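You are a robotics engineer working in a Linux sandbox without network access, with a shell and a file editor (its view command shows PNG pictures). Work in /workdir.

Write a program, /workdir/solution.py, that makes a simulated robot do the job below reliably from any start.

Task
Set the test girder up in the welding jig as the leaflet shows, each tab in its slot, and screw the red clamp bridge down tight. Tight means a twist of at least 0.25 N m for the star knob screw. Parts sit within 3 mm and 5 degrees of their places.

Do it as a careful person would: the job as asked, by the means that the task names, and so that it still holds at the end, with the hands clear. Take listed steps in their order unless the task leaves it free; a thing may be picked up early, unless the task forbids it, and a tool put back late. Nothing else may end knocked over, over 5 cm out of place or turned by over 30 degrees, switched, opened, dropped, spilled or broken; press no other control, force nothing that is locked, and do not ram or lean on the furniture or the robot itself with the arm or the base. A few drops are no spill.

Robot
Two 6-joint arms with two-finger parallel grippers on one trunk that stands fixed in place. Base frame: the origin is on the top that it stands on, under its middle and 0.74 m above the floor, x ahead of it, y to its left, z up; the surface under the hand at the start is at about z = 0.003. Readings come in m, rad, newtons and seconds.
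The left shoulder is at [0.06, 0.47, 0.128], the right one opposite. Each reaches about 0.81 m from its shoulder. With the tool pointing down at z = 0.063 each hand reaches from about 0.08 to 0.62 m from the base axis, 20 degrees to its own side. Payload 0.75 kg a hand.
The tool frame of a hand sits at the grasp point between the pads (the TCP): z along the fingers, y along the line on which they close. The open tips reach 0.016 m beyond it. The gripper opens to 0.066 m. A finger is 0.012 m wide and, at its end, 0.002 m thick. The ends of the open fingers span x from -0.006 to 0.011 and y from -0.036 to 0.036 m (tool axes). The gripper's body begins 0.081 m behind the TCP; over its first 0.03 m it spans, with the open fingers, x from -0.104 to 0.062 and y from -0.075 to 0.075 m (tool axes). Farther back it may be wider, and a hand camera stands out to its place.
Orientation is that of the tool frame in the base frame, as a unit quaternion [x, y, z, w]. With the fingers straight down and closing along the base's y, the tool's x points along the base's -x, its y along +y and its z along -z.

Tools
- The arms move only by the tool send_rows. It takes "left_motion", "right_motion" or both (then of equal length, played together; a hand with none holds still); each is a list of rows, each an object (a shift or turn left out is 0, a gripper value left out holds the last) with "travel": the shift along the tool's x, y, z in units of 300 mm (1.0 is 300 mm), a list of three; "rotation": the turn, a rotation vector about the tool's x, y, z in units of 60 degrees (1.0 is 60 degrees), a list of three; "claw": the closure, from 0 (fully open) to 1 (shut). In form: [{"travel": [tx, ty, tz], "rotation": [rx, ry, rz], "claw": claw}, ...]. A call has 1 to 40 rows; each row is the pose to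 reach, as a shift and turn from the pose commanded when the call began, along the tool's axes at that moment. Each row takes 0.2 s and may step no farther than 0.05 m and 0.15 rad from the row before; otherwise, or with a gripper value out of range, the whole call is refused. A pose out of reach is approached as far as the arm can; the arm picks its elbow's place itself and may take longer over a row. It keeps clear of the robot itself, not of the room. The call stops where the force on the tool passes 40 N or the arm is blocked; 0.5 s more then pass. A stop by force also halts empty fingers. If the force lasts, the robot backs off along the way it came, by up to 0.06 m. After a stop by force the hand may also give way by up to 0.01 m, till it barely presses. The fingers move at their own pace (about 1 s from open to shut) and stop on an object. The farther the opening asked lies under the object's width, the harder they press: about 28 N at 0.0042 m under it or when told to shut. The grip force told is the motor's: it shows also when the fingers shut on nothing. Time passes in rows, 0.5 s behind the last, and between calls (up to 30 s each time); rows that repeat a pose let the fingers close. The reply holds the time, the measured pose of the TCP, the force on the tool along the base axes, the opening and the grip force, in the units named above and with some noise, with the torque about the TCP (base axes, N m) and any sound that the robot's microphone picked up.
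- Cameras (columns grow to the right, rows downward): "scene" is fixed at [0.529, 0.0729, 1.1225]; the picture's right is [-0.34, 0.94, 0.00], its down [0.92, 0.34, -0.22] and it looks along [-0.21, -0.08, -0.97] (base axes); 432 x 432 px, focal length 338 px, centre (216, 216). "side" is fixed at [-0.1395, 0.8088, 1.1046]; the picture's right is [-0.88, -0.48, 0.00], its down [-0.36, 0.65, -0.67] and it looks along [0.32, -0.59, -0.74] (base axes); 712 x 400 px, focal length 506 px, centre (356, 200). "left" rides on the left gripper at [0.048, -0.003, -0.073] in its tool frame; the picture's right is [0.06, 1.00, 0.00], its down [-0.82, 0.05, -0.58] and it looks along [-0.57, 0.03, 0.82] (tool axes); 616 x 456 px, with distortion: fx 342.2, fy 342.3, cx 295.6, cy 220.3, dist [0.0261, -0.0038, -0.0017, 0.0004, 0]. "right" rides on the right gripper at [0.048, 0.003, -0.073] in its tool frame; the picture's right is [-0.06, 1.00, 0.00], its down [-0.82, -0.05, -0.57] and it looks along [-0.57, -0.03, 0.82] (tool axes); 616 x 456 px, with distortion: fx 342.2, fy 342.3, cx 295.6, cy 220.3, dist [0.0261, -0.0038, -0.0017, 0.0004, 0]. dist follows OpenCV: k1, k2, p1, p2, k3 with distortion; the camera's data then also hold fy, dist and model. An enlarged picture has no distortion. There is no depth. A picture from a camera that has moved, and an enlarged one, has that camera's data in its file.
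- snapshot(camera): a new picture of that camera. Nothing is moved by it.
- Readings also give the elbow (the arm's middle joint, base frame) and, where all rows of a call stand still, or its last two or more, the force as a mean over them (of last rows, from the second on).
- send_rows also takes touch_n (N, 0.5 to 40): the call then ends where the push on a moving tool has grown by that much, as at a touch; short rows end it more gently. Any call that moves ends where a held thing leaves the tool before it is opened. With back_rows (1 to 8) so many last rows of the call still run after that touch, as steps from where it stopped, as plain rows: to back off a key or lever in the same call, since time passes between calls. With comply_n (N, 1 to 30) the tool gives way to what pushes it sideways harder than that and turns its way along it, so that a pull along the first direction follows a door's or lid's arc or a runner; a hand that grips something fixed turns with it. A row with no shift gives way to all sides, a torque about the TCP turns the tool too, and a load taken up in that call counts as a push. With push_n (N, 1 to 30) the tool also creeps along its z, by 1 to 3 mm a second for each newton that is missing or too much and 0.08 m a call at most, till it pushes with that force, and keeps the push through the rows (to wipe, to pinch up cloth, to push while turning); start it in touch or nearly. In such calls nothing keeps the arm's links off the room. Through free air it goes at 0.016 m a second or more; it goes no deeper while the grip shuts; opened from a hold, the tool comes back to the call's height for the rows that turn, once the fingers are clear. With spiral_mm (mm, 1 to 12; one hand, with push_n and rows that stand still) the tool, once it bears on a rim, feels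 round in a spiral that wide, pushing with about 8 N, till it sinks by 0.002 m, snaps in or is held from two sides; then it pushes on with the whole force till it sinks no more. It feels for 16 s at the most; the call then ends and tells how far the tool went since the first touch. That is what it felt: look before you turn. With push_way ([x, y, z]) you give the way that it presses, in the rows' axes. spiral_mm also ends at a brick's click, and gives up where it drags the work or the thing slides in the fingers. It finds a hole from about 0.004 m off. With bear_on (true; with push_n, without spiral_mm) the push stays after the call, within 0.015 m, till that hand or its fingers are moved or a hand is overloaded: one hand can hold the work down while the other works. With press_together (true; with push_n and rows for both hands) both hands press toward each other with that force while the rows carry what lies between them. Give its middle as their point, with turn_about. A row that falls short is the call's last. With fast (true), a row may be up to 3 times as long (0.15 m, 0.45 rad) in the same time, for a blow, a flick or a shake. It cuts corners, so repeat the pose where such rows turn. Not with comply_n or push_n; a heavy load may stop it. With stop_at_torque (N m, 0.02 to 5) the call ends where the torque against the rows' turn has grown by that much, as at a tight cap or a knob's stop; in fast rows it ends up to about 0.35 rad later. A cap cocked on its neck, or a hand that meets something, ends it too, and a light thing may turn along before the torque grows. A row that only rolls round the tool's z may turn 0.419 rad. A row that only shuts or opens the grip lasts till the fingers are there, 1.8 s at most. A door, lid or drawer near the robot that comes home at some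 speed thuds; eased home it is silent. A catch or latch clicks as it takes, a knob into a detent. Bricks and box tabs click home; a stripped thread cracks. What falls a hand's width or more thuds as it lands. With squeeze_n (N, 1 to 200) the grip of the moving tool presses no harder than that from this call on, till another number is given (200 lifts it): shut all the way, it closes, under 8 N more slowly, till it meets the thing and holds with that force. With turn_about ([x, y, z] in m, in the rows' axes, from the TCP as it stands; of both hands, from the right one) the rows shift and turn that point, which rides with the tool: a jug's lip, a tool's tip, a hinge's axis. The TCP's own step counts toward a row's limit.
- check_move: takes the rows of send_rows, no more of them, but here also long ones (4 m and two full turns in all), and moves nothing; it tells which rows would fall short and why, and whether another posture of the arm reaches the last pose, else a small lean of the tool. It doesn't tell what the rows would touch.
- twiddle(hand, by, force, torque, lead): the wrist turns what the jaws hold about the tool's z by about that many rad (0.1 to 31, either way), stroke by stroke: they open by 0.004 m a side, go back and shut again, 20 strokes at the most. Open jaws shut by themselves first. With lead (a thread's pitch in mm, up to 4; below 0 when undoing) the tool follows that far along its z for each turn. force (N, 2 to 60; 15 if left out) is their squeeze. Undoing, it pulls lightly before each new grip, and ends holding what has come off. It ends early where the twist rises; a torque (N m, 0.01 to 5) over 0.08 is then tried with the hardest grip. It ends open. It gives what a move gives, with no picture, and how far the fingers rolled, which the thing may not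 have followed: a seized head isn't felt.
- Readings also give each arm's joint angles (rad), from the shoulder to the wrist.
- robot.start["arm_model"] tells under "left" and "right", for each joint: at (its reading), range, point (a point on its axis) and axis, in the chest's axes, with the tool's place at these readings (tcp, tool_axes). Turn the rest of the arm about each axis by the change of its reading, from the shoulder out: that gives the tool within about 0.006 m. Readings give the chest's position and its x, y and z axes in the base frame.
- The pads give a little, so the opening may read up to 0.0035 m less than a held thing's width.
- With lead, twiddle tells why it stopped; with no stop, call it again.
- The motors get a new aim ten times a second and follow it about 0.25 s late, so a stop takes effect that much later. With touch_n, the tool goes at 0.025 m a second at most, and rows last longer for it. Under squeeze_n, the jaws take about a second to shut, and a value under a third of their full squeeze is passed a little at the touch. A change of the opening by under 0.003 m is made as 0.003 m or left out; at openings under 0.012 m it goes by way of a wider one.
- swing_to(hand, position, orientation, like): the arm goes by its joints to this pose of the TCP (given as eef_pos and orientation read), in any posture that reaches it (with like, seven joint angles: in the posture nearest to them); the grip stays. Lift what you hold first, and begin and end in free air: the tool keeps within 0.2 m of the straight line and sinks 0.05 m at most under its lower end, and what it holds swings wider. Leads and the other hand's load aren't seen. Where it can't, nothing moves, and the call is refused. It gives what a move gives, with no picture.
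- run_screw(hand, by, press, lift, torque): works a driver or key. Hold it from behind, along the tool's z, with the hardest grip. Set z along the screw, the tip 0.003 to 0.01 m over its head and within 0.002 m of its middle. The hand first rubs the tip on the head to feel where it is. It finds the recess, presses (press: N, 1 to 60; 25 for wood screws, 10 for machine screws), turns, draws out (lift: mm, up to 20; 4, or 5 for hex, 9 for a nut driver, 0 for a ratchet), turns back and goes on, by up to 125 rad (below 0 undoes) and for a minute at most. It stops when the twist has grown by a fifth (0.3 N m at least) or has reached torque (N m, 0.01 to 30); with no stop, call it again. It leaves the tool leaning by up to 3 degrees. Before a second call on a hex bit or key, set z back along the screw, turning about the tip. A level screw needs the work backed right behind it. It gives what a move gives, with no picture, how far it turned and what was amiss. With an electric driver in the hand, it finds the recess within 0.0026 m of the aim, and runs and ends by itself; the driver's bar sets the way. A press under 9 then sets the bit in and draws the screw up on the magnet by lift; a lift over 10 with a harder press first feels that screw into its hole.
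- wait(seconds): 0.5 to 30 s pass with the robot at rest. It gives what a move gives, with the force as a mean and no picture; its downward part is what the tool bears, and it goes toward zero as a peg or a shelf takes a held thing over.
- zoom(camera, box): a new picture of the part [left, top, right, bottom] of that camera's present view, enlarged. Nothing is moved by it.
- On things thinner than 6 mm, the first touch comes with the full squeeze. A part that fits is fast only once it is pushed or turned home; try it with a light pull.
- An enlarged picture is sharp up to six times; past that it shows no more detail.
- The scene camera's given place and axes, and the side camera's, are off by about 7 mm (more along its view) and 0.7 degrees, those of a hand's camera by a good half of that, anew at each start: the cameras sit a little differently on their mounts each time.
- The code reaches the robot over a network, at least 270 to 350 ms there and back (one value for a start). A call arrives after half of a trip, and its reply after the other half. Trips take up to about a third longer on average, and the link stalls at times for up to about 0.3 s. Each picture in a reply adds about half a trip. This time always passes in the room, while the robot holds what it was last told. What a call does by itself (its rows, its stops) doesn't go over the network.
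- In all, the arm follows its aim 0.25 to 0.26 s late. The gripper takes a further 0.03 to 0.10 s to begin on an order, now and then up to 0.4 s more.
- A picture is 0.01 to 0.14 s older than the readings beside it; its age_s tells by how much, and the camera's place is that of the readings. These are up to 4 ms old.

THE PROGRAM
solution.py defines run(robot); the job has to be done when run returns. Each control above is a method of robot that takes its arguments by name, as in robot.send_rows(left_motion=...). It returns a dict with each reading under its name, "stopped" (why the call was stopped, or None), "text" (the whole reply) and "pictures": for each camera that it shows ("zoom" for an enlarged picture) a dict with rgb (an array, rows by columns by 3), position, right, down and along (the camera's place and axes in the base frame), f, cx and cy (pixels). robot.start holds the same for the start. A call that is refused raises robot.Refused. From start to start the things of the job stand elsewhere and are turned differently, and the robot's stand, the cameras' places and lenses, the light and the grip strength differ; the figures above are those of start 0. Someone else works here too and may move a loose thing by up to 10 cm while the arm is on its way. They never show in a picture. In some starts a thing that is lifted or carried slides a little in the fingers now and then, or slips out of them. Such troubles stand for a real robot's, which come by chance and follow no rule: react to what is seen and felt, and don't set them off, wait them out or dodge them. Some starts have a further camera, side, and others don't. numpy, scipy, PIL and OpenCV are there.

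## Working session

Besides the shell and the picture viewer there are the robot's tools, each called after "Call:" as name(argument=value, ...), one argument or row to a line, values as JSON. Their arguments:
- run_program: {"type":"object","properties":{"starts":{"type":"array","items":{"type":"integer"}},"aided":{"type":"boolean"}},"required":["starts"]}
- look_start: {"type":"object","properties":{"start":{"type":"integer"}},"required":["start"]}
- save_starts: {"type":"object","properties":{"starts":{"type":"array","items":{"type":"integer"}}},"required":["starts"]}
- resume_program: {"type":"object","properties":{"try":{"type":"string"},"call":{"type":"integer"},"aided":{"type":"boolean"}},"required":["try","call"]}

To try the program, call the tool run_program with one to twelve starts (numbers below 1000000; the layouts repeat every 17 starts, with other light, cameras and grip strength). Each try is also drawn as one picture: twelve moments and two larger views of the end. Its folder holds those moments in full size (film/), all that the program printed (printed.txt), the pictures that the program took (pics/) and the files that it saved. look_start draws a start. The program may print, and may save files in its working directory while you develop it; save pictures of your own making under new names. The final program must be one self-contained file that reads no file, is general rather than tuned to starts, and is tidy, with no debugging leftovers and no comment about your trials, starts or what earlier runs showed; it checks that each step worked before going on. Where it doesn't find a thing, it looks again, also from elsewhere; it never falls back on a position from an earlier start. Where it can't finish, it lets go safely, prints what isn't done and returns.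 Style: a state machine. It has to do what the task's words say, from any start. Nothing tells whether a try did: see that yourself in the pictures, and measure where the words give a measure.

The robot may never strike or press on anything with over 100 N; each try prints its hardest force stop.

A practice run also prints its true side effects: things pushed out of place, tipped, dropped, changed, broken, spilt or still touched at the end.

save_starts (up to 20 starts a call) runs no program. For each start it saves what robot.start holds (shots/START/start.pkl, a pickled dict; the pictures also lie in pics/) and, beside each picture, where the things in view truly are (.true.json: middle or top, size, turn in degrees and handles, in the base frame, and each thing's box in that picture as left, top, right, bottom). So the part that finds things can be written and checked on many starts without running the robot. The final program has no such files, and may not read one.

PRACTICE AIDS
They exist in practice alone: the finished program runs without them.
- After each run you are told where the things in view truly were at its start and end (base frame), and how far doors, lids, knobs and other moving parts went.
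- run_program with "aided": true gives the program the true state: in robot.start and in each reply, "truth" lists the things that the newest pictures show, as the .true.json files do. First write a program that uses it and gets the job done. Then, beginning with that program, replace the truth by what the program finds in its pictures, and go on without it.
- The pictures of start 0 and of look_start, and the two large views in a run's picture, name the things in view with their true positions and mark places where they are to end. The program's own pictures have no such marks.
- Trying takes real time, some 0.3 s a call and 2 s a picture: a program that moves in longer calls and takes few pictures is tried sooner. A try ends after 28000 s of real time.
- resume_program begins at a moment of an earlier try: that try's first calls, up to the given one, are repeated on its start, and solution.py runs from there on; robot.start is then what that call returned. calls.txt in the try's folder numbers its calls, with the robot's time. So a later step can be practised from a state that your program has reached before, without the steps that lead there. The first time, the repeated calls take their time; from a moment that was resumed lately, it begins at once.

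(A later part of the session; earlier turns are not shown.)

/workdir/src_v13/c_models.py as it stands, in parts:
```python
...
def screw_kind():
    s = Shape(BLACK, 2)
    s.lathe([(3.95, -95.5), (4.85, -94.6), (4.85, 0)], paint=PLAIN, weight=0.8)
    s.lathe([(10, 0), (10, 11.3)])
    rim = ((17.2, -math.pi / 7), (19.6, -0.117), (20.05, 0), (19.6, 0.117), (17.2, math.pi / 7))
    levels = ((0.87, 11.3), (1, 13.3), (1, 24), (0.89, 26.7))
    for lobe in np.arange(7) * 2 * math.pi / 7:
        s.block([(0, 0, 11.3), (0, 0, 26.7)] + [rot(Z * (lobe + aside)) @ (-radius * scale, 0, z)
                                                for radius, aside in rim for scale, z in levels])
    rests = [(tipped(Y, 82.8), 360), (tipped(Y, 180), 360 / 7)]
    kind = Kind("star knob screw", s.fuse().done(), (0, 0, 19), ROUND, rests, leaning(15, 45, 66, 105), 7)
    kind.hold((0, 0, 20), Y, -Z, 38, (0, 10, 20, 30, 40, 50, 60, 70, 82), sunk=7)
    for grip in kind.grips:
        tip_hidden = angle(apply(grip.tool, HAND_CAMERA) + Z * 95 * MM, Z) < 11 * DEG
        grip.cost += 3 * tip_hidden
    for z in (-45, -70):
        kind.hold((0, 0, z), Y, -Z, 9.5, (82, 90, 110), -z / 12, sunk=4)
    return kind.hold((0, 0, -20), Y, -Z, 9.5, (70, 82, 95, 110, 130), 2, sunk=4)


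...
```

```bash
cd /workdir && cat dev/tracer.py dev/sol.sh; grep -n -A95 "^def align" src/d_vision.py; grep -n -A45 "^class Fit" src/d_vision.py | head -70
```

```text
"""Logging and checkpoints for practice runs."""
import sys,os,pickle,time,traceback,io
os.environ['OMP_NUM_THREADS']=os.environ['OPENBLAS_NUM_THREADS']='1'
sys.path[:0]=['/workdir/src','/workdir/dev']
import numpy as np, cv2
cv2.setNumThreads(1)
import a_geom,b_shape,c_models,d_vision,e_arm,f_world,g_plan,h_crew,i_job
from i_job import *
MODS=[a_geom,b_shape,c_models,d_vision,e_arm,f_world,g_plan,h_crew,i_job]
np.set_printoptions(precision=2,suppress=True,linewidth=200)
LOG=None; T0=time.time(); JOB=None; BOT=None
def log(*a):
    if LOG: print('%4d %5.0f'%(BOT.n,time.time()-T0),*a,file=LOG,flush=True)
class Bot:
    def __init__(s,r,n=0): s.r=r; s.n=n; s.start=r.start; s.Refused=r.Refused; s.last=None; s.t=0
    def __getattr__(s,name):
        f=getattr(s.r,name)
        def call(**kw):
            r=f(**kw); s.n+=1
            if 'time' in r: s.last=r
            note_truth(r)
            odd={k:v for k,v in kw.items() if not k.endswith('motion') and k not in('camera','box')}
            txt=[l for l in r['text'].split('\n') if l and not any(l.startswith(p) for p in('time','left_','right_','chest','picture','Picture','left joints allow','right joints allow')) and 'joints allow' not in l]
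            odd.pop('stop_at_torque',0)
            if name not in('snapshot','zoom','swing_to') and (odd or r.get('stopped') or txt): log('   call',name,{k:np.round(v,2).tolist() if not isinstance(v,str) else v for k,v in odd.items()},r.get('stopped'),' | '.join(txt)[:700])
            return r
        return call
def registry():
    reg={}
    for k,v in vars(i_job).items():
        if isinstance(v,Shape): reg[k]=v
        if isinstance(v,Kind):
            reg[k]=v; reg[k+'.shape']=v.shape
            for i,g in enumerate(v.grips): reg['%s.%d'%(k,i)]=g
    for k,v in FINGERS.items(): reg['finger%d'%k]=v
    return reg
REG=registry(); IDS={id(v):k for k,v in REG.items()}
class Pk(pickle.Pickler):
    def persistent_id(s,o):
        if isinstance(o,Bot): return 'bot'
        if isinstance(o,np.ndarray) and o.ndim==3 and o.size>1e5: return 'img'
        return IDS.get(id(o))
class Un(pickle.Unpickler):
    def persistent_load(s,k): return BOT if k=='bot' else None if k=='img' else REG.get(k)
def load(f):
    d=Un(open(f,'rb')).load()
    for a in d[0].arms if isinstance(d,tuple) else ():
        d[0].__dict__.setdefault('last_seen',{}); d[0].__dict__.setdefault('searched',False)
        if not hasattr(a,'first_hold'): a.first_hold=a.hold; a.bearings=None; d[0].retreats=0
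        if hasattr(a,'eye_cov'): a.faults[15:]=gap(a.eye,a.bracket); del a.eye_cov
    return d
def mm(v): return np.round(np.asarray(v)*1000,1)
def step(g): return '%s %s°'%(mm(g[:3]),np.round(np.degrees(g[3:]),1))
def patch(cls,name):
    def deco(f):
        old=getattr(cls,name); setattr(cls,name,lambda s,*a,**k:f(old,s,*a,**k))
    return deco
FITS=[]
_align=d_vision.align
def align2(*a):
    f=_align(*a); FITS.append(f); del FITS[:-60]; return f
for m in MODS[3:]: m.align=align2
def keep(tag,view,bodies,others,extra=None):
    if os.path.isdir('fit'):
        Pk(open('fit/%04d_%s.pkl'%(getattr(view,'n',BOT.n),tag),'wb')).dump(dict(view=view,bodies=bodies,others=others,extra=extra))
@patch(Arm,'look')
def _(old,s,*a,**k):
    v=old(s,*a,**k); v.n=BOT.n; v.hand=s.hand; return v
@patch(World,'anchor')
def _(old,s,view,fixture):
    p,cov=view.pose,view.cov; r=old(s,view,fixture); f=FITS[-1]
    if r or f.extent: log('   anchor',getattr(view,'hand','scene'),fixture.name,'OK' if r else 'FAIL','s%.2f a%d st%.1f'%(f.support,f.amount,f.strain),step(gap(p,view.pose)))
    B=[fixture]+[p for p in s.parts if p.seat and p.kind is not SCREW and fixture is s.jig]
    if r or f.extent: keep('anchor',view,B,s.bodies(*B),(p,cov))
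    return r
@patch(World,'track')
def _(old,s,views,part,*guesses,**kw):
    p=part.pose; del FITS[:]; r=old(s,views,part,*guesses,**kw); ns=len(part.kind.spins); F=FITS[-len(guesses)*ns:]
    F=[max(F[i*ns:i*ns+ns],key=lambda f:f.merit) for i in range(len(guesses))]
    k=int(np.argmax([f.merit-g[2] for f,g in zip(F,guesses)])); f=F[k]
    log('   track','+'.join(getattr(v,'hand','scene')[0] for v in views),part.name,r and True,'g%d'%k,'m'+'/'.join('%.0f'%f.merit for f in F),'s%.2f a%d st%.1f'%(f.support,f.amount,f.strain),step(gap(p,part.pose)) if r else '',*(['slip']+['%.1f'%(norm(x[:3])*1000) for x in f.slips] if kw.get('slack') else []),'at',mm(part.spot),true_error(s,part))
    for v in views: keep('track_'+part.name.split()[-1]+('_seated' if part.seat else ''),v,[part],s.bodies(part),(p,guesses,kw))
    return r
TRUTH={}
WORDS={'stop disc':'disc','brass stud':'stud','web':'web plate'}
def true_error(w,part):
    if not TRUTH or not w.jig: return ''
    def centre(p):
        return p.middle
    pairs=[]
    for p in w.parts:
        if p.seat and p.kind is DISC:
            c=[np.array(t['centre']) for t in TRUTH.get('discs',[])]
            if c:
                t=min(c,key=lambda t:norm(t-p.middle))
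                if norm(t-p.middle)<0.02: pairs.append((apply(p.seat.pose,p.shape.middle),t))
    if len(pairs)<3: pairs=TRUTH.get('pairs',[])
    if len(pairs)<3: return ''
    a,b=np.array(pairs).transpose(1,0,2); za,zb=(a-a.mean(0))[:,:2]@(1,1j),(b-b.mean(0))[:,:2]@(1,1j)
    R=rot(Z*np.angle(np.vdot(za,zb))); est=R@(part.middle-a.mean(0))+b.mean(0)
    c=[t for t in TRUTH.get('now',[]) if WORDS.get(part.name,part.name) in t['name']]
    if not c: return ''
    t=min(c,key=lambda t:norm(np.array(t['centre'])-est))
    return 'ERR %s tilt %s/%.0f'%(mm((est-t['centre'])@w.jig.pose[:3,:3]),t['tilt'],np.degrees(min(angle(part.pose[:3,2],Z),angle(part.pose[:3,2],-Z))))
def register(job,start):
    T=start.get('truth'); pairs=[]
    if not T: return
    T=T if isinstance(T,list) else T.get('things',[])
    for it in range(2):
        off=np.median([t-m for m,t in pairs],axis=0) if pairs else 0; pairs=[]
        for p in job.world.parts:
            c=[np.array(t['centre']) for t in T if WORDS.get(p.name,p.name) in t['name']]
            if c and p.kind in (DISC,STUD,WEB,TOP_FLANGE,BOTTOM_FLANGE):
                t=min(c,key=lambda t:norm(t-p.middle-off))
                if norm(t-p.middle-off)<(0.012 if it else 0.035): pairs.append((p.middle,t))
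    TRUTH['pairs']=pairs
def note_truth(r):
    T=r.get('truth')
    if not T or not r.get('pictures'): return
    T=T if isinstance(T,list) else T.get('things',[])
    now={(t['name'],tuple(np.round(t['centre'],2))):t for t in T}
    TRUTH['now']=list(T)+[t for t in TRUTH.get('prev',[]) if not any(u['name']==t['name'] and norm(np.array(u['centre'])-t['centre'])<0.015 for u in T)]
    TRUTH['prev']=list(T)
    D=[t for t in T if 'disc' in t['name']]
    TRUTH['discs']=D+[t for t in TRUTH.get('discs',[]) if not any(norm(np.array(u['centre'])-t['centre'])<0.02 for u in D)]
@patch(World,'find')
def _(old,s,views,kind,*a,**k):
    for view in views: keep('find_'+kind.name.split()[-1],view,[],s.bodies(),(kind,a,k,s))
    t=time.process_time(); r=old(s,views,kind,*a,**k)
    log('   find',len(views),kind.name,'%.1fs'%(time.process_time()-t),*['%.2f%s t%d'%(p.merit,mm(p.spot).round(),np.degrees(angle(p.pose[:3,2],Z)))+' '+true_error(s,p) for p in r]); return r
@patch(Arm,'learn_fingers')
def _(old,s):
    r=old(s); log('   fingers',s.hand,r,' '.join('%.2f'%f.support for f in FITS[-18:]),step(gap(s.mount,s.eye))); return r
@patch(Arm,'follow')
def _(old,s,way,*a,**k):
    old(s,way,*a,**k); log('   follow',s.hand,len(way),'miss',step(gap(s.tool(way[-1]),s.tool())),'at',mm(s.tool()[:3,3]).round(),'w%.1f'%(s.width*1000),'F',np.round(BOT.last[s.hand+'_ft_force']))
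@patch(Arm,'spread_fingers')
def _(old,s,w,*a,**k):
    t=s.tool(); old(s,w,*a,**k); log('   claw',s.hand,'%.1f -> %.1f'%(w*1000,s.width*1000),'moved',step(gap(t,s.tool())))
@patch(Job,'gauge')
def _(old,s,arm,gate=None,*a):
    h=arm.hold; r=old(s,arm,gate,*a); p=arm.load
    if gate is not None:
        G=s.goal(gate,0); toes=Body(p.shape,G).toes; d=(apply(p.pose,toes)-apply(G,toes))@s.world.jig.pose[:3,:3]
        log('  GAUGE toes',mm(d.mean(0)),'turn',np.round(np.degrees(gap(G,p.pose)[3:])@s.world.jig.pose[:3,:3],1),'hold',step(gap(h,arm.hold)))
    else: log('  HOLD',step(gap(h,arm.hold)))
    return r
@patch(Arm,'advance')
def _(old,s,tool,way,*a):
    n=BOT.n; r=old(s,tool,way,*a); log('   advance',s.hand,BOT.n-n,'short %.1f'%(r*1000),'miss',step(gap(tool,s.tool())),'w%.1f'%(s.width*1000),'F',np.round(BOT.last[s.hand+'_ft_force'])); return r
@patch(Arm,'roll')
def _(old,s,to,*a,**k):
    t=s.tool(); r=old(s,to,*a,**k); log('   roll',s.hand,'to %.2f q %.3f twist %.2f'%(to,s.q[5],s.twist),mm(gap(t,s.tool())[:3]),'w%.1f'%(s.width*1000),'CUT' if r else ''); return r
@patch(Arm,'sync')
def _(old,s):
    t=s.tool(); n=BOT.n; old(s); log('   sync',s.hand,'OK' if BOT.n>n else 'REFUSED',step(gap(t,s.tool())))
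@patch(Arm,'learn_friction')
def _(old,s,before,moved):
    print(s.hand,s.load.name.replace(' ','_') if s.load else '-',*np.round(np.r_[s.q,s.command-s.q,s.heading,moved],4),file=open('lead.txt','a')); old(s,before,moved)
def describe(job):
    m=job.move
    if not m: return ''
    lean=lambda s:np.degrees(angle(s.tool[:3,2],-Z)) if s else -1
    return '%s %s %s -> %s %s lean %d/%d cost %.1f'%(m.pick.arm.hand,m.part.name,mm(m.part.spot).round(),m.seat.on.name if m.seat.on else 'table',mm(m.seat.local[:3,3]).round(),lean(m.pick),lean(m.place),m.cost)
STATES=[n for n in('survey learn_arms choose search shove reseat retrace inspect grasp straighten carry offer line_up insert set_down release verify tighten turn pull_tight recover put_back review_all finish give_up').split() if hasattr(Job,n)]
STOP=[None]
def hook(name):
    @patch(Job,name)
    def _(old,s):
        Pk(open('ck/%04d_%s.pkl'%(BOT.n,name),'wb')).dump((s,name,BOT.n))
        log('==',name,describe(s) if name in('inspect','grasp') else '')
        if STOP[0] and STOP[0](s,name): log('STOP'); return None
        t=time.process_time(); m=s.move
        try: r=old(s)
        except Trouble as e: log('!! TROUBLE',e); raise
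        if name=='learn_arms': register(s,BOT.start)
        if name=='verify' and m: log('  VERIFY',m.part.name,'LEANS' if m.part.leans else 'seated' if m.part.seat else 'not seated',step(gap(m.seat.pose,m.part.twin_near(m.seat.pose))))
        if time.process_time()-t>8: log('   cpu %.0f s'%(time.process_time()-t))
        return r
for n in STATES: hook(n)
RESTEP=True
def restep(job):
    new=leaflet_steps(job.world.jig) if job.world.jig else []
    for a,b in zip(sum(job.world.steps,[]),sum(new,[])): a.gates,a.local=b.gates,b.local
def begin(robot,ck=None):
    global LOG,BOT,T0
    T0=time.time(); LOG=open('log.txt','w'); BOT=Bot(robot)
    for d in('ck','fit'): os.makedirs(d,exist_ok=True)
    if ck is None: job=Job(BOT); return job,job.wake
    job,name,BOT.n=load(ck); job.planner.__class__=Planner
    for p in job.world.parts: p.shape=p.kind.shape
    if RESTEP: restep(job)
    for a in job.arms: a.read(robot.start) if 'time' in robot.start else None
    for a in job.arms:
        if not hasattr(a,'friction'): a.friction=FRICTION.copy(); a.sync()
    for b,sh in((job.world.rack,RACK),(job.world.block,BLOCK)):
        if b: b.shape=sh
    return job,getattr(job,name)
def go(robot,ck=None,stop=None,state=None):
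    job,first=begin(robot,ck); STOP[0]=stop
    try: job.run(getattr(job,state) if state else first)
    except Exception: log(traceback.format_exc()); print(traceback.format_exc()[-400:])
    print('calls',BOT.n,'real %d s cpu %d s'%(time.time()-T0,time.process_time()),'seated',sum(bool(p.seat) for p in job.world.parts))
    return job
#!/bin/bash
# sol.sh [ck-file|-] [stop-expr] [state]
ck=None; [ -n "$1" ] && [ "$1" != "-" ] && ck="'/workdir/runs/$1'"
st=None; [ -n "$3" ] && st="'$3'"
cat > /workdir/solution.py <<F
import sys; sys.path.insert(0,'/workdir/dev'); import tracer
def run(robot): tracer.go(robot, ck=$ck, stop=lambda job,name: ${2:-job.setbacks>6}, state=$st)
F
245:def align(views, bodies, others, pivot, cov, taken=(), slack=()):
246-    """Nudge the bodies, as one and within the covariance, until their edges lie on those of the views.
247-
248-    The last views may be out by nudges of their own, whose covariances are in `slack`.
249-    """
250-    fit = Fit(pivot, cov)
251-    root, *roots = [np.linalg.cholesky(each + np.eye(6) * 1e-14) for each in (cov, *slack)]
252-    sights = np.zeros((len(views), 6, 6 + 6 * len(roots)))
253-    sights[:, :, :6] = root
254-    for k, each in enumerate(roots):
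255-        sights[k - len(roots), :, 6 + 6 * k:12 + 6 * k] = each
256-    guess, reach = np.zeros(sights.shape[2]), 0
257-    for stage, blurs in enumerate([(2.5, 2, 1.5, 1.2, 1), (1.5, 1.2, 1, 1), (1.5, 1.2, 1, 1), (1, 0.8, 0.8, 0.8)]):
258-        if stage == 1 and reach < 6:
259-            continue
260-        edges = Edges(views, bodies, others, [nudged(np.eye(4), step, pivot) for step in sights @ guess])
261-        if len(edges.points) < 8:
262-            return Fit(pivot, cov)
263-        slopes = np.einsum("ij,ijk->ik", edges.slopes(pivot + fit.step[:3]), sights[edges.source])
264-        reach = (int(np.clip(2.7 * np.percentile(np.linalg.norm(slopes, axis=1), 80), 4, 40)), reach, 5, 3)[stage]
265-        edges.search(reach, taken)
266-        starts = (scattered_starts(edges, slopes, reach) if stage == 0 else
267-                  sliding_starts(edges, slopes, guess, reach) if stage == 1 else [guess])
268-        _, guess, firmness, borne = max((refine(edges, slopes, guess, s, blurs) for s in starts), key=lambda t: t[0])
269-        fit.step = root @ guess[:6]
270-    doubt = np.linalg.inv(firmness)
271-    fit.cov = root @ doubt[:6, :6] @ root.T
272-    fit.slips, fit.doubts = sights @ guess - fit.step, sights @ doubt @ sights.transpose(0, 2, 1)
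273-    fit.amount, fit.extent = float(edges.weight @ borne), float(edges.weight.sum())
274-    fit.support, fit.strain = fit.amount / fit.extent, norm(guess)
275-    fit.merit = 2 * (fit.amount - 0.3 * fit.extent) - (guess @ guess + np.linalg.slogdet(firmness)[1]) / 2
276-    return fit
277-
278-
279-def promising(edges, slopes, base, pool, reach, blur, most):
280-    """The best few of a pool of nudges that differ from each other; nudges are in standard deviations."""
281-    rows = np.random.default_rng(0).permutation(len(slopes))[:350]
282-    moved = (pool - base).astype(np.float32) @ slopes[rows].T.astype(np.float32)
283-    cells = np.clip(np.rint(moved).astype(int) + reach + 1, 0, 2 * reach + 2)
284-    score = edges.table(rows, reach, blur)[np.arange(len(rows)), cells].sum(1) * len(slopes) / len(rows)
285-    kept = []
286-    for i in np.argsort((pool ** 2).sum(1) / 2 - score)[:200]:
287-        if len(kept) < most and (np.abs(cells[kept] - cells[i]).mean(1) > 0.7 * blur).all():
288-            kept.append(i)
289-    return pool[kept]
290-
291-
292-def scattered_starts(edges, slopes, reach):
293-    rng, size = np.random.default_rng(0), slopes.shape[1]
294-    pool = np.vstack([np.zeros(size), rng.normal(size=(300 if reach < 7 else 2500, size))])
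295-    for blur, width, most in ((max(1.5, reach / 7), 0.3, 25), (max(1.3, reach / 14), 0.12, 12)):
296-        pool = promising(edges, slopes, 0, pool, reach, blur, most)
297-        pool = np.vstack([pool, np.repeat(pool, 40, 0) + rng.normal(size=(40 * len(pool), size)) * width])
298-    return promising(edges, slopes, 0, pool, reach, 1.3, 6)
299-
300-
301-def sliding_starts(edges, slopes, guess, reach):
302-    """Nudges along each of the ways in which a fit can slide while most of its edges stay where they are."""
303-    ways = np.linalg.eigh(slopes.T @ (slopes * edges.weight[:, None]))[1].T
304-    steps = np.r_[-3:-0.2:0.08, 0.25:3:0.08]
305-    lines = [guess + np.outer(steps, way) for way in np.vstack([ways, np.eye(len(ways))[:3]])]
306-    return [guess] + [start for line in lines for start in promising(edges, slopes, guess, line, reach, 1.3, 1)]
307-
308-
309-def refine(edges, slopes, base, guess, blurs):
310-    for blur in blurs:
311-        borne, target = edges.match(slopes @ (guess - base), blur)
312-        weight = edges.weight * borne / 0.7 ** 2
313-        firmness = np.eye(len(guess)) + slopes.T @ (slopes * weight[:, None])
314-        guess = np.linalg.solve(firmness, slopes.T @ (weight * (target + slopes @ base)))
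315-    borne, _ = edges.match(slopes @ (guess - base), 1.2)
316-    return edges.weight @ borne - 0.5 * guess @ guess, guess, firmness, borne
317-
318-
319-# ---------------------------------------------------------------- finding things anywhere in a picture
320-
321-def overall(borne, weight, paint):
322-    """For each row of `borne`, the mean support of some edge samples; plain and painted ones both count."""
323-    groups = np.stack([paint == PLAIN, paint != PLAIN], -1) * weight[..., None].astype(np.float32)
324-    sums = groups.sum(-2, keepdims=True) + 1e-9
325-    return np.exp((np.log(borne @ (groups / sums) + 0.01) * sums).sum(-1) / sums.sum(-1))
326-
327-
328-class Chart:
329-    """For each paint and each of 16 directions, a coarse map of how well the picture shows such an edge."""
330-
331-    RIM = 160
332-
333-    def __init__(self, view, shrink):
334-        self.shrink = min(1.0, shrink)
335-        small = cv2.resize(view.rgb, None, fx=self.shrink, fy=self.shrink, interpolation=cv2.INTER_AREA)
336-        self.rgb = cv2.GaussianBlur(small, (0, 0), 0.6)
337-
338-    def cells(self, pixels):
339-        return np.rint((pixels + 0.5) * self.shrink - 0.5).astype(int)
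340-
213:class Fit:
214-    """The nudge about `pivot` that lays some bodies on pictures, and its covariance.
215-
216-    Of the `extent` of edges in sight an `amount` is borne out, which is its `support`; `merit` is a log-likelihood.
217-    For each view, `slips` has the nudge by which it sees the bodies off from there, and `doubts` how sure that is.
218-    """
219-
220-    def __init__(self, pivot, cov):
221-        self.pivot, self.cov, self.step = pivot, cov, np.zeros(6)
222-        self.slips = self.doubts = ()
223-        self.support = self.amount = self.extent = self.strain = 0.0
224-        self.merit = -math.inf
225-
226-    def moved(self, at):
227-        return nudged(at, self.step, self.pivot)
228-
229-    def unmoved(self, at):
230-        return inv(self.moved(np.eye(4))) @ at
231-
232-
233-def spread(shift, turn, axes=np.eye(3)):
234-    """A covariance of nudges from standard deviations in mm and degrees along the given axes."""
235-    both = np.kron(np.eye(2), axes)
236-    return both @ np.diag(np.r_[np.ones(3) * shift * MM, np.ones(3) * turn * DEG] ** 2) @ both.T
237-
238-
239-def repivot(cov, old, new):
240-    carry = np.eye(6)
241-    carry[:3, 3:] = np.cross(np.eye(3), new - old).T
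242-    return carry @ cov @ carry.T
243-
244-
245-def align(views, bodies, others, pivot, cov, taken=(), slack=()):
246-    """Nudge the bodies, as one and within the covariance, until their edges lie on those of the views.
247-
248-    The last views may be out by nudges of their own, whose covariances are in `slack`.
249-    """
250-    fit = Fit(pivot, cov)
251-    root, *roots = [np.linalg.cholesky(each + np.eye(6) * 1e-14) for each in (cov, *slack)]
252-    sights = np.zeros((len(views), 6, 6 + 6 * len(roots)))
253-    sights[:, :, :6] = root
254-    for k, each in enumerate(roots):
255-        sights[k - len(roots), :, 6 + 6 * k:12 + 6 * k] = each
256-    guess, reach = np.zeros(sights.shape[2]), 0
257-    for stage, blurs in enumerate([(2.5, 2, 1.5, 1.2, 1), (1.5, 1.2, 1, 1), (1.5, 1.2, 1, 1), (1, 0.8, 0.8, 0.8)]):
258-        if stage == 1 and reach < 6:
```

```bash
cd /workdir && sed -n '/^def bridge_shape/,/^def stud/p;/^def screw_shape/,/^$/p' src/c_models.py | head -70; grep -n -B1 -A6 -E "^(SCREW|BRIDGE) =|^SCREW,|BRIDGE_TOP" src/c_models.py | head -60; cat > dev/screws.py <<'E'
import sys,glob,re
for f in sorted(glob.glob('/workdir/runs/0[23][0-9]_start*/log.txt')):
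    if f.split('/')[-2][:3] < sys.argv[1]: continue
    cur=None; out=[]
    for l in open(f):
        if '== grasp' in l:
            cur='screw' in l and 'jig' in l
            if cur: out.append('\n   G '+' '.join(l.split()[4:5]+l.split()[-4:-2]))
        elif cur and '== insert' in l: out.append('I')
        elif cur and '== line_up' in l: out.append('L')
        elif cur and 'GAUGE' in l: out.append('g')
        elif cur and '== release' in l: out.append('R')
        elif cur and 'TROUBLE' in l: out.append('T!')
        elif '== tighten' in l: cur=False
        if '== reseat' in l: out.append(' RESEAT')
    print(f.split('/')[-2],''.join(out).replace('\n',' '))
E
python dev/screws.py 025
```

```text
4-
5:JIG_TOP, BRIDGE_TOP = 30 * MM, 85 * MM
6-DISC_HOLES = [(0, 125), (50, 75), (-50, 75), (50, -75), (-50, -75), (0, -125)]
7-STUD_HOLE = (50, -125)
8-INSERTS = [(50, 0), (-50, 0)]
9-JIG_HOLES = [(x, y) for x in (-50, 0, 50) for y in range(-125, 126, 50)]
10-BLOCK_HOLES = [(x, y, 26) for x in (-152, -77) for y in (-0.5, -75.5, -150.5)] + [(0, 0, 46)]
11-SCREW_HOLES = [(0, -76, 46), (0, -151, 46)]
027_start22 
027_start24 
027_start30 
027_start70 
028_start102 
028_start103     G right lean 39/40gLggIggLggIT!gLggIgR    G right lean 49/50gLgggIgT!T!T!T!T!T!T!T!T!T!T!
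028_start106 
028_start110 
029_start19 
029_start22 
029_start24 
029_start30 
030_start34     G right lean 41/29gLggIgLggIgR    G right lean 20/59gLgIgLgIgR
030_start35 
030_start38     G right lean 25/59gLgIgLgIgR    G right lean 25/59gLgIgLgIgR
030_start40     G right lean 20/20gLgIgLgggIgR    G right lean 19/82gLggIgLgIgR    G left lean 11/9gLggIgLgggIgR
031_start42     G right lean 21/59gLggIgLgIgR    G right lean 17/-1    G left lean 72/10gLggIgLggIgR
031_start43     G right lean 22/59gLgIgLgIgR    G right lean 42/40gLggIgLggIgR
031_start44     G right lean 26/59gLggIgLgggIgR    G right lean 34/-1    G left lean 24/20gLgIgLggIgR
031_start45     G right lean 41/40gLgIggLggIgLgIgR    G left lean 37/59gLgIgLggIgR    G left lean 11/10
032_start46     G right lean 42/40gLggIggLggIgLgIgR    G right lean 17/-1    G left lean 64/20gLggIgLgIgR
032_start48     G right lean 21/59gLggIgLgIgR    G right lean 31/59gLgIgLggIgR
032_start49     G right lean 17/-1    G left lean 24/20gLgIggLgIgLgIggLgIgR    G right lean 24/-1    G left lean 70/10gLgIgLggIgR
032_start51     G right lean 19/59gLggIggLgIgLgIgR    G right lean 19/59gLgggIgLgIgR
034_start120     G right lean 59/59gLggIgLgggIgR    G right lean 21/59gLgggIgLgIgR    G left lean 1/0
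034_start133     G right lean 20/59gLggIgLgIgR    G right lean 30/59gLgIgLgIgR
034_start134     G right lean 17/-1    G left lean 24/20gLgIgLgggIgR    G right lean 24/-1    G left lean 70/10gLgIgLggIgR
034_start136     G right lean 18/59gLgIgLgIgR    G right lean 20/59gLgggIgLggIgR
035_start35     G right lean 22/59gLggIgLgggIgR    G right lean 59/59gLgIgLgIgR
035_start39     G right lean 21/59gLgggIgLgIgR    G right lean 23/59gLgIgLgIgR
035_start41     G right lean 22/59gLgIgLgIgR    G right lean 14/70gLgggIggLggIggLgIggT!R    G right lean 22/59gLggIggLgggIggLgggIgLgIgR
035_start42     G right lean 21/59gLgIgLggIgR    G right lean 17/-1    G left lean 72/10gLggIgLggIgR
```

```bash
cd /workdir && grep -n -iE "screw|bridge" src/c_models.py | cut -c1-150; grep -n -A12 "def screw\|def bridge" src/c_models.py | head -50; for r in 031_start45 032_start46 032_start49; do echo $r; awk '/== grasp/{c=($0~/screw/ && $0~/jig/)} /== tighten/{c=0} c && (/GAUGE|== (line_up|insert|release|grasp)|TROUBLE|advance|VERIFY/ || (/track/ && /screw/ && /\+/))' runs/$r/log.txt | cut -c1-170 | awk '{$2="";print}' | sed -E 's/star knob screw//; s/ERR.*//; s/ at \[.*//' | grep -v "==" | head -42; done | head -100
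```

```text
5:JIG_TOP, BRIDGE_TOP = 30 * MM, 85 * MM
11:SCREW_HOLES = [(0, -76, 46), (0, -151, 46)]
58:    for hole in SCREW_HOLES:
267:def bridge_kind():
276:    kind = Kind("clamp bridge", s.fuse().done(), (0, 0, 78.5), TWOFOLD, rests,
286:def screw_kind():
296:    kind = Kind("star knob screw", s.fuse().done(), (0, 0, 19), ROUND, rests, leaning(15, 45, 66, 105), 7)
310:DISC, STUD, WEB, BRIDGE, SCREW = disc_kind(), stud_kind(), web_kind(), bridge_kind(), screw_kind()
267:def bridge_kind():
268-    s = Shape(RED)
269-    s.box((-74, 74), (-12, 12), (72, 85))
270-    for side in (-1, 1):
271-        s.box(sorted((side * 64, side * 74)), (-12, 12), (0, 72))
272-        s.box(sorted((side * 28.7, side * 41)), (-12, 12), (67, 72), weight=0.5)
273-        s.mark((side * 50, 0, 85), 5.5, RED, False)
274-        s.mark((side * 50, 0, 72), 5.5, RED, False, -Z)
275-    rests = [(UPRIGHT, 180), (tipped(X, 90), 360), (tipped(X, 180), 180)]
276-    kind = Kind("clamp bridge", s.fuse().done(), (0, 0, 78.5), TWOFOLD, rests,
277-                leaning(25, 65, 115) + leaning(20, first=tipped(Z, 90)))
278-    kind.hold((0, 0, 74.5), Y, -Z, 24, LEANS)
279-    for x in (0, 20):
--
286:def screw_kind():
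287-    s = Shape(BLACK, 2)
288-    s.lathe([(3.95, -95.5), (4.85, -94.6), (4.85, 0)], paint=PLAIN, weight=0.8)
289-    s.lathe([(10, 0), (10, 11.3)])
290-    rim = ((17.2, -math.pi / 7), (19.6, -0.117), (20.05, 0), (19.6, 0.117), (17.2, math.pi / 7))
291-    levels = ((0.87, 11.3), (1, 13.3), (1, 24), (0.89, 26.7))
292-    for lobe in np.arange(7) * 2 * math.pi / 7:
293-        s.block([(0, 0, 11.3), (0, 0, 26.7)] + [rot(Z * (lobe + aside)) @ (-radius * scale, 0, z)
294-                                                for radius, aside in rim for scale, z in levels])
295-    rests = [(tipped(Y, 82.8), 360), (tipped(Y, 180), 360 / 7)]
296-    kind = Kind("star knob screw", s.fuse().done(), (0, 0, 19), ROUND, rests, leaning(15, 45, 66, 105), 7)
297-    kind.hold((0, 0, 20), Y, -Z, 38, (0, 10, 20, 30, 40, 50, 60, 70, 82), sunk=7)
298-    for grip in kind.grips:
031_start45
679  advance right 4 short 0.7 miss [0.5 0.7 0.9] [-0.2 -0.1 0.3]° w55.5 F [11. -3. -3.]
686  track r+l  True g0 m99/94/92/91 s0.61 a118 st1.7 [-0.4 -0.4 -0.7] [-0.2 0.2 -0.1]° slip 0.0 0.9
686  GAUGE toes [ 0.9 -7. 102.5] turn [-1.1 0.4 -0.2] hold [0.1 1. 0.1] [-0. 0.1 0. ]°
690  track r+l  True g0 m99/95/93/93 s0.61 a119 st1.8 [ 0.6 -0.6 -0.6] [-0.1 0.1 0. ]° slip 0.0 1.2
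690  GAUGE toes [-0.1 -0.9 91.7] turn [-0. 0.3 -0.1] hold [ 0.5 -0.1 -0.2] [-0.1 0.2 -0.1]°
696  advance right 6 short 57.3 miss [ 0.1 -0.7 57.3] [ 0.3 -0.3 0. ]° w38.7 F [ 7. 11. 2.]
698  track r+l  True g0 m100/95/93/92 s0.62 a119 st2.0 [ 0.7 0.1 -0.4] [ 0.3 -0. -0.2]° slip 0.0 0.7
698  GAUGE toes [ 0.7 1.4 74.5] turn [ 0.8 -0.4 0. ] hold [0.4 0.1 0.1] [ 0.1 -0.3 0.1]°
701  track r+l  True g0 m79/75/75/72 s0.57 a105 st2.0 [ 0.8 0.2 -0. ] [-0.2 0.1 -0.1]° slip 0.0 0.5
701  GAUGE toes [ -0.3 0.2 115. ] turn [ 0.2 -0.4 0.3] hold [-0.2 0. -0.3] [0. 0.2 0. ]°
706  track r+l  True g0 m99/95/91/92 s0.61 a119 st1.9 [ 0.8 0.3 -0.4] [-0. -0. 0.1]° slip 0.0 1.4
706  GAUGE toes [ 1.7 -0.7 90.7] turn [ 0.1 -0.1 0. ] hold [-0.5 -0.1 0.4] [ 0. -0.1 -0.1]°
710  track r+l  True g0 m102/96/94/93 s0.62 a120 st1.6 [ 0.6 -0.2 -0.5] [-0. 0. 0.]° slip 0.0 0.8
710  GAUGE toes [ 0. -0. 93.3] turn [-0. 0.1 -0.2] hold [ 0.1 0.2 -0. ] [-0.2 -0. -0.1]°
716  advance right 6 short 53.0 miss [-0.1 -1.1 53. ] [ 0.6 -0.1 -0.1]° w38.7 F [ 7. 10. 2.]
720  track r+l  True g0 m106/102/99/98 s0.62 a124 st1.7 [ 0.7 -0.5 -0.2] [-0.6 0.1 -0.1]° slip 0.0 0.1
720  GAUGE toes [ 1.9 -0.2 4.9] turn [ 0.6 -1. 0.3] hold [ 0.7 -0.1 -0.5] [0. 0.6 0. ]°
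723  track r+l  True g0 m104/100/97/95 s0.61 a123 st1.8 [ 0.8 0.2 -0.1] [-0.1 -0. 0.1]° slip 0.0 0.3
723  GAUGE toes [0.1 0.2 5.9] turn [-0.1 -0.2 0.4] hold [ 0.1 0.3 -0.1] [ 0. 0. -0.1]°
725  advance right 2 short -0.1 miss [-0.7 0.2 -0.1] [ 0.2 -0.1 -0.1]° w38.7 F [-3. -3. 6.]
727  track r+l  True g0 m99/94/92/92 s0.60 a121 st2.6 [ 1.2 0.8 -0.3] [ 0. -0. 1.]° slip 0.0 0.4
727  GAUGE toes [-0.2 0.7 -0.1] turn [ 0.4 0. -0.4] hold [-0.6 -0.5 0.5] [-0.7 -0.1 -0.8]°
732  track r+l  True g1 m113/120 s0.64 a127 st1.8 [-0. -0.5 -0.1] [ -0.3 0.1 -51.8]° slip 0.3 0.2
732  VERIFY  seated [-0.4 -0.5 0. ] [0. 0. 0.]°
742  advance left 4 short 0.7 miss [ 1. -0.1 1. ] [ 0.1 -0.1 0.4]° w49.8 F [-10. 8. 2.]
751  track l+r  True g0 m100/96/96/94 s0.67 a110 st2.3 [-1.1 -0.5 0.8] [-0.1 0. 0. ]° slip 0.0 0.4
751  GAUGE toes [ -2.6 -2.9 103.3] turn [ 0.3 0.8 -0.1] hold [-0.4 0.6 1.5] [-0.1 -0. -0.3]°
756  track l+r  True g0 m100/98/98/95 s0.67 a111 st2.7 [-0.2 0.5 1.9] [-0.2 -0.3 -0.1]° slip 0.0 0.5
756  GAUGE toes [ 0.2 -0.7 95.4] turn [-0.1 -0.1 0.3] hold [ 1.7 0.6 -0.9] [-0.1 0.1 0.2]°
769  advance left 13 short -2.6 miss [ 0.7 -0.4 -2.6] [0.1 0. 0.2]° w39.0 F [1. 1. 3.]
771  track l+r  True g0 m74/70/68/67 s0.57 a99 st1.2 [0.4 0.5 0. ] [ 0.2 -0.1 -0. ]° slip 0.0 0.2
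771  GAUGE toes [ 0.6 0.5 14.9] turn [0.5 0. 0.3] hold [-0.1 -0.3 0.2] [-0.1 -0.2 -0. ]°
776  track l+r  True g0 m66/62/60/58 s0.54 a98 st2.5 [0.2 0.8 0.4] [ 0.3 -0.1 -0. ]° slip 0.0 0.8
776  GAUGE toes [0.9 1.2 5.1] turn [ 0.1 -0.3 -0. ] hold [ 0.2 0.3 -0.6] [-0.1 -0.4 -0.1]°
781  track l+r  True g0 m69/64/63/61 s0.55 a101 st2.3 [ 0.5 0.4 -0.1] [ 0.1 -0.4 0.1]° slip 0.0 0.6
781  GAUGE toes [ 0.5 -0.3 4.6] turn [-0.2 0. 0. ] hold [-0.4 -0.3 -0.1] [ 0.1 -0.2 0.2]°
783  advance left 2 short -0.5 miss [-0.1 1.3 -0.5] [-0. -0.1 -0. ]° w39.0 F [-2. 6. 8.]
785  track l+r  True g0 m75/70/68/67 s0.56 a101 st2.0 [0.2 0.7 0.2] [0.1 0.1 1. ]° slip 0.0 0.6
785  GAUGE toes [-0.3 1.9 -0.2] turn [ 0.3 0.1 -0.1] hold [-0.1 -0.1 -0.3] [ 0.8 -0.1 -0.8]°
790  track l+r  True g1 m86/94 s0.59 a112 st2.1 [ 0. -0.5 0.1] [ 0.1 -0.5 154.3]° slip 0.3 0.3
790  VERIFY  seated [-0.1 0.9 0. ] [0. 0. 0.]°
032_start46
667  advance right 4 short 0.2 miss [0. 0.2 0.4] [ 0.1 -0.4 0.2]° w45.6 F [14. -0. -3.]
674  track r+l  True g0 m99/93/91/90 s0.62 a117 st1.4 [ 0. -0.3 -0.3] [-0.2 -0.1 0.1]° slip 0.0 0.6
674  GAUGE toes [ 2.4 0.1 106.9] turn [ 0.4 -0.1 -0. ] hold [-0.6 0.6 0.8] [ 0.1 0.1 -0. ]°
678  track r+l  True g0 m92/90/88/87/92 s0.60 a114 st2.1 [ 0.3 -1.4 -0.2] [-0.2 0.1 0.3]° slip 0.0 1.2
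678  GAUGE toes [-0.1 -2.3 91.6] turn [-0.3 0.4 -0.4] hold [ 0.5 -0.4 -1. ] [-0.2 0.1 -0.3]°
682  track r+l  True g0 m96/91/89/89 s0.61 a116 st1.3 [ 0.3 -0.3 -0.6] [ 0.1 0. -0.1]° slip 0.0 0.8
682  GAUGE toes [-0. -0.2 93.1] turn [ 0. 0.2 -0.1] hold [ 0.1 -0.2 0.3] [ 0.1 -0.1 0. ]°
688  advance right 6 short 54.2 miss [ 0.7 -1. 54.2] [ 0.5 -0.1 -0.2]° w38.7 F [6. 9. 1.]
690  track r+l  True g0 m89/84/83/81 s0.58 a113 st1.0 [ 0. -0.4 -0.3] [0.1 0.1 0.1]° slip 0.0 0.6
690  GAUGE toes [ 0.9 0.9 71.9] turn [ 0.6 -0.1 -0.3] hold [-0.1 0.1 -0. ] [-0.1 -0.1 -0. ]°
693  track r+l  True g0 m84/80/77/77/82 s0.59 a105 st1.3 [ 0.1 -0.6 -0.3] [-0.1 0.1 -0.1]° slip 0.0 0.4
693  GAUGE toes [ 2. 0. 116.1] turn [-0.3 -0.2 0. ] hold [-0.1 -0.1 -0.2] [0.2 0. 0.1]°
697  track r+l  True g0 m96/91/89/88 s0.60 a116 st1.3 [ 0. -0.5 -0.5] [-0.2 0.2 0.2]° slip 0.0 1.0
697  GAUGE toes [-0. -1.5 90.9] turn [-0.1 0. -0. ] hold [ 0.2 -0.2 0.1] [-0.2 0.2 -0.1]°
701  track r+l  True g0 m95/90/89/87 s0.60 a115 st1.0 [-0.1 -0.3 -0.2] [ 0.1 -0.1 -0.1]° slip 0.0 0.6
701  GAUGE toes [-0.2 0.3 92.7] turn [ 0.3 0.1 -0.4] hold [-0.3 0.2 0. ] [ 0.1 -0.1 -0.1]°
706  advance right 5 short 62.2 miss [ 0.3 -1.3 62.2] [ 0.4 -0.2 -0.4]° w38.7 F [ 6. 10. 4.]
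710  track r+l  True g0 m99/94/93/91/96 s0.61 a119 st2.3 [-0.1 -0.8 -0.3] [-0.5 0. -0. ]° slip 0.0 0.7
710  GAUGE toes [ 2.1 1. 13. ] turn [ 0.9 -1.1 -0. ] hold [ 0.3 0.2 -0.6] [ 0.1 0.5 -0.2]°
713  track r+l  True g0 m97/93/91/90 s0.61 a120 st3.7 [ 0.3 -0.2 -0.6] [0.2 0.1 0.3]° slip 0.0 1.4
713  GAUGE toes [ 0.2 -0.2 7. ] turn [0.3 0.3 0.4] hold [0.1 0. 0.5] [-0.3 -0.2 -0.1]°
715  advance right 2 short 0.1 miss [ 0.5 -1.8 0.1] [ 0.1 0.1 -0.3]° w38.7 F [-3. -7. 10.]
717  track r+l  True g0 m94/90/88/86 s0.60 a117 st3.0 [ 0.2 -0.4 -0.1] [ 0.2 -0. 0.2]° slip 0.0 1.1
717  GAUGE toes [ 0.5 -1.1 0.3] turn [ 0.3 0. -0.3] hold [-0.1 -0.3 -0.1] [-0.1 -0.3 -0.1]°
722  track r+l  True g1 m95/103 s0.60 a118 st2.0 [-0. 0.2 -0.4] [ -0.2 0.1 -51.8]° slip 0.4 0.3
722  VERIFY  seated [ 0.5 -1.3 0. ] [0. 0. 0.]°
734  advance right 3 short 0.4 miss [ 0.3 -0.3 0.3] [ 0. -0.1 0.2]° w17.4 F [ 3. -0. 4.]
748  advance left 4 short 0.5 miss [-0.5 0.2 0.8] [-0.2 0.2 0. ]° w50.8 F [-6. 13. 1.]
758  track l+r  True g0 m102/99/98/96 s0.63 a118 st1.9 [0.7 0.8 1. ] [ 0.2 -0.1 0.1]° slip 0.0 0.3
758  GAUGE toes [ 2.3 5. 102.6] turn [ 0.9 -0. -0.1] hold [ 2.2 0.5 -0.2] [-0. 0.6 -0.2]°
762  track l+r  True g0 m111/109/108/106 s0.65 a124 st2.4 [-0.3 -1. 1.6] [-0.3 0.1 -0. ]° slip 0.0 0.4
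762  GAUGE toes [-0.1 -1.3 94.7] turn [-0.2 -0.2 0.1] hold [-1. -0.1 -1.1] [-0.1 -0.3 0.2]°
766  track l+r  True g0 m112/108/106/104 s0.65 a123 st1.3 [ 0. -0.4 0.3] [0.1 0.1 0. ]° slip 0.0 0.5
766  GAUGE toes [ 0.3 1.1 92.9] turn [ 0.5 0.1 -0.1] hold [-0.3 0.2 -0.5] [-0. 0.1 -0. ]°
774  advance left 8 short 33.6 miss [-1.1 0.3 33.6] [-0.4 -0.4 -0.4]° w38.4 F [ 4. -8. 2.]
776  track l+r  True g0 m89/84/82/81 s0.59 a111 st1.4 [-0.2 -0.3 -0.3] [-0.3 0.2 0. ]° slip 0.0 0.6
776  GAUGE toes [-0.5 -1.2 51. ] turn [-0.7 -0.3 -0.3] hold [ 0. -0.2 0.5] [ 0. -0.2 -0.1]°
779  track l+r  True g0 m87/82/81/79 s0.57 a113 st0.5 [-0. -0.1 0.2] [ 0.2 0. -0. ]° slip 0.0 0.1
779  GAUGE toes [0.1 0.4 4. ] turn [ 0. -0. 0.3] hold [ 0.1 0.3 -0.3] [-0.1 0.2 0.1]°
781  advance left 2 short -0.1 miss [ 0.1 0.4 -0.1] [-0.3 -0.1 -0.1]° w38.4 F [ 4. 0. 16.]
783  track l+r  True g0 m89/84/82/81 s0.58 a113 st0.8 [-0.3 -0.1 0. ] [ 0.2 0.2 -0. ]° slip 0.0 0.2
783  GAUGE toes [-0.1 0.2 0.1] turn [-0.1 0. -0.1] hold [-0.1 -0.7 -0.2] [0.2 0.2 0. ]°
032_start49
824  advance right 4 short 0.8 miss [1.1 0.5 1.2] [ 0.3 -0. -0. ]° w21.8 F [ -7. -11. 1.]
839  advance left 3 short -1.0 miss [-0.7 0. -1.1] [ 0.2 0.3 -0.1]° w50.7 F [0. 0. 3.]
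849  track l+r  True g4 m115/122/123/120/125 s0.70 a130 st2.2 [-0.4 1.4 3.9] [ 0. -0.3 -0.1]° slip 0.0 1.2
849  GAUGE toes [ -1. 4.3 105.8] turn [ 0.3 -0.1 -0.1] hold [ 0.5 0.6 -1.8] [-0.3 0. 0.2]°
854  track l+r  True g0 m118/117/116/114/119 s0.69 a129 st3.8 [-0.3 0.2 2.4] [-0.3 -0. -0. ]° slip 0.0 1.4
854  GAUGE toes [-0.2 -0.4 94.5] turn [-0.3 0. 0.1] hold [-0.4 -0.1 -1.9] [ 0.1 -0.3 -0. ]°
862  advance left 8 short 50.6 miss [-0.4 1.5 50.6] [-0.6 -0.5 0.2]° w38.9 F [ 4. -7. 3.]
864  track l+r  True g0 m111/106/104/103 s0.66 a121 st2.0 [-0.1 0. 0.4] [ 0. -0. -0.1]° slip 0.0 1.1
864  GAUGE toes [ 0.9 0.3 68.4] turn [-0.7 -0.5 0.2] hold [-0.1 0.5 0.3] [-0. 0.1 0.1]°
867  track l+r  True g0 m109/105/103/102 s0.69 a116 st2.1 [-0.6 -0.1 0.7] [-0.2 -0.1 0.2]° slip 0.0 1.4
867  GAUGE toes [ 1.3 1. 116.8] turn [-0.5 -0.5 0.3] hold [-0.1 -0.4 -0.5] [-0. -0.2 -0.2]°
871  track l+r  True g0 m126/120/118/117 s0.69 a130 st2.0 [-0.3 0.2 0.2] [ 0.1 0.1 -0.1]° slip 0.0 1.4
871  GAUGE toes [-0.8 0.3 92.9] turn [ 0.3 0.1 -0. ] hold [0.1 0.1 0.1] [0.1 0.2 0.1]°
880  advance left 9 short 40.1 miss [-1. 1.4 40.1] [-0.5 -0.6 0. ]° w38.9 F [ 5. -5. 2.]
```

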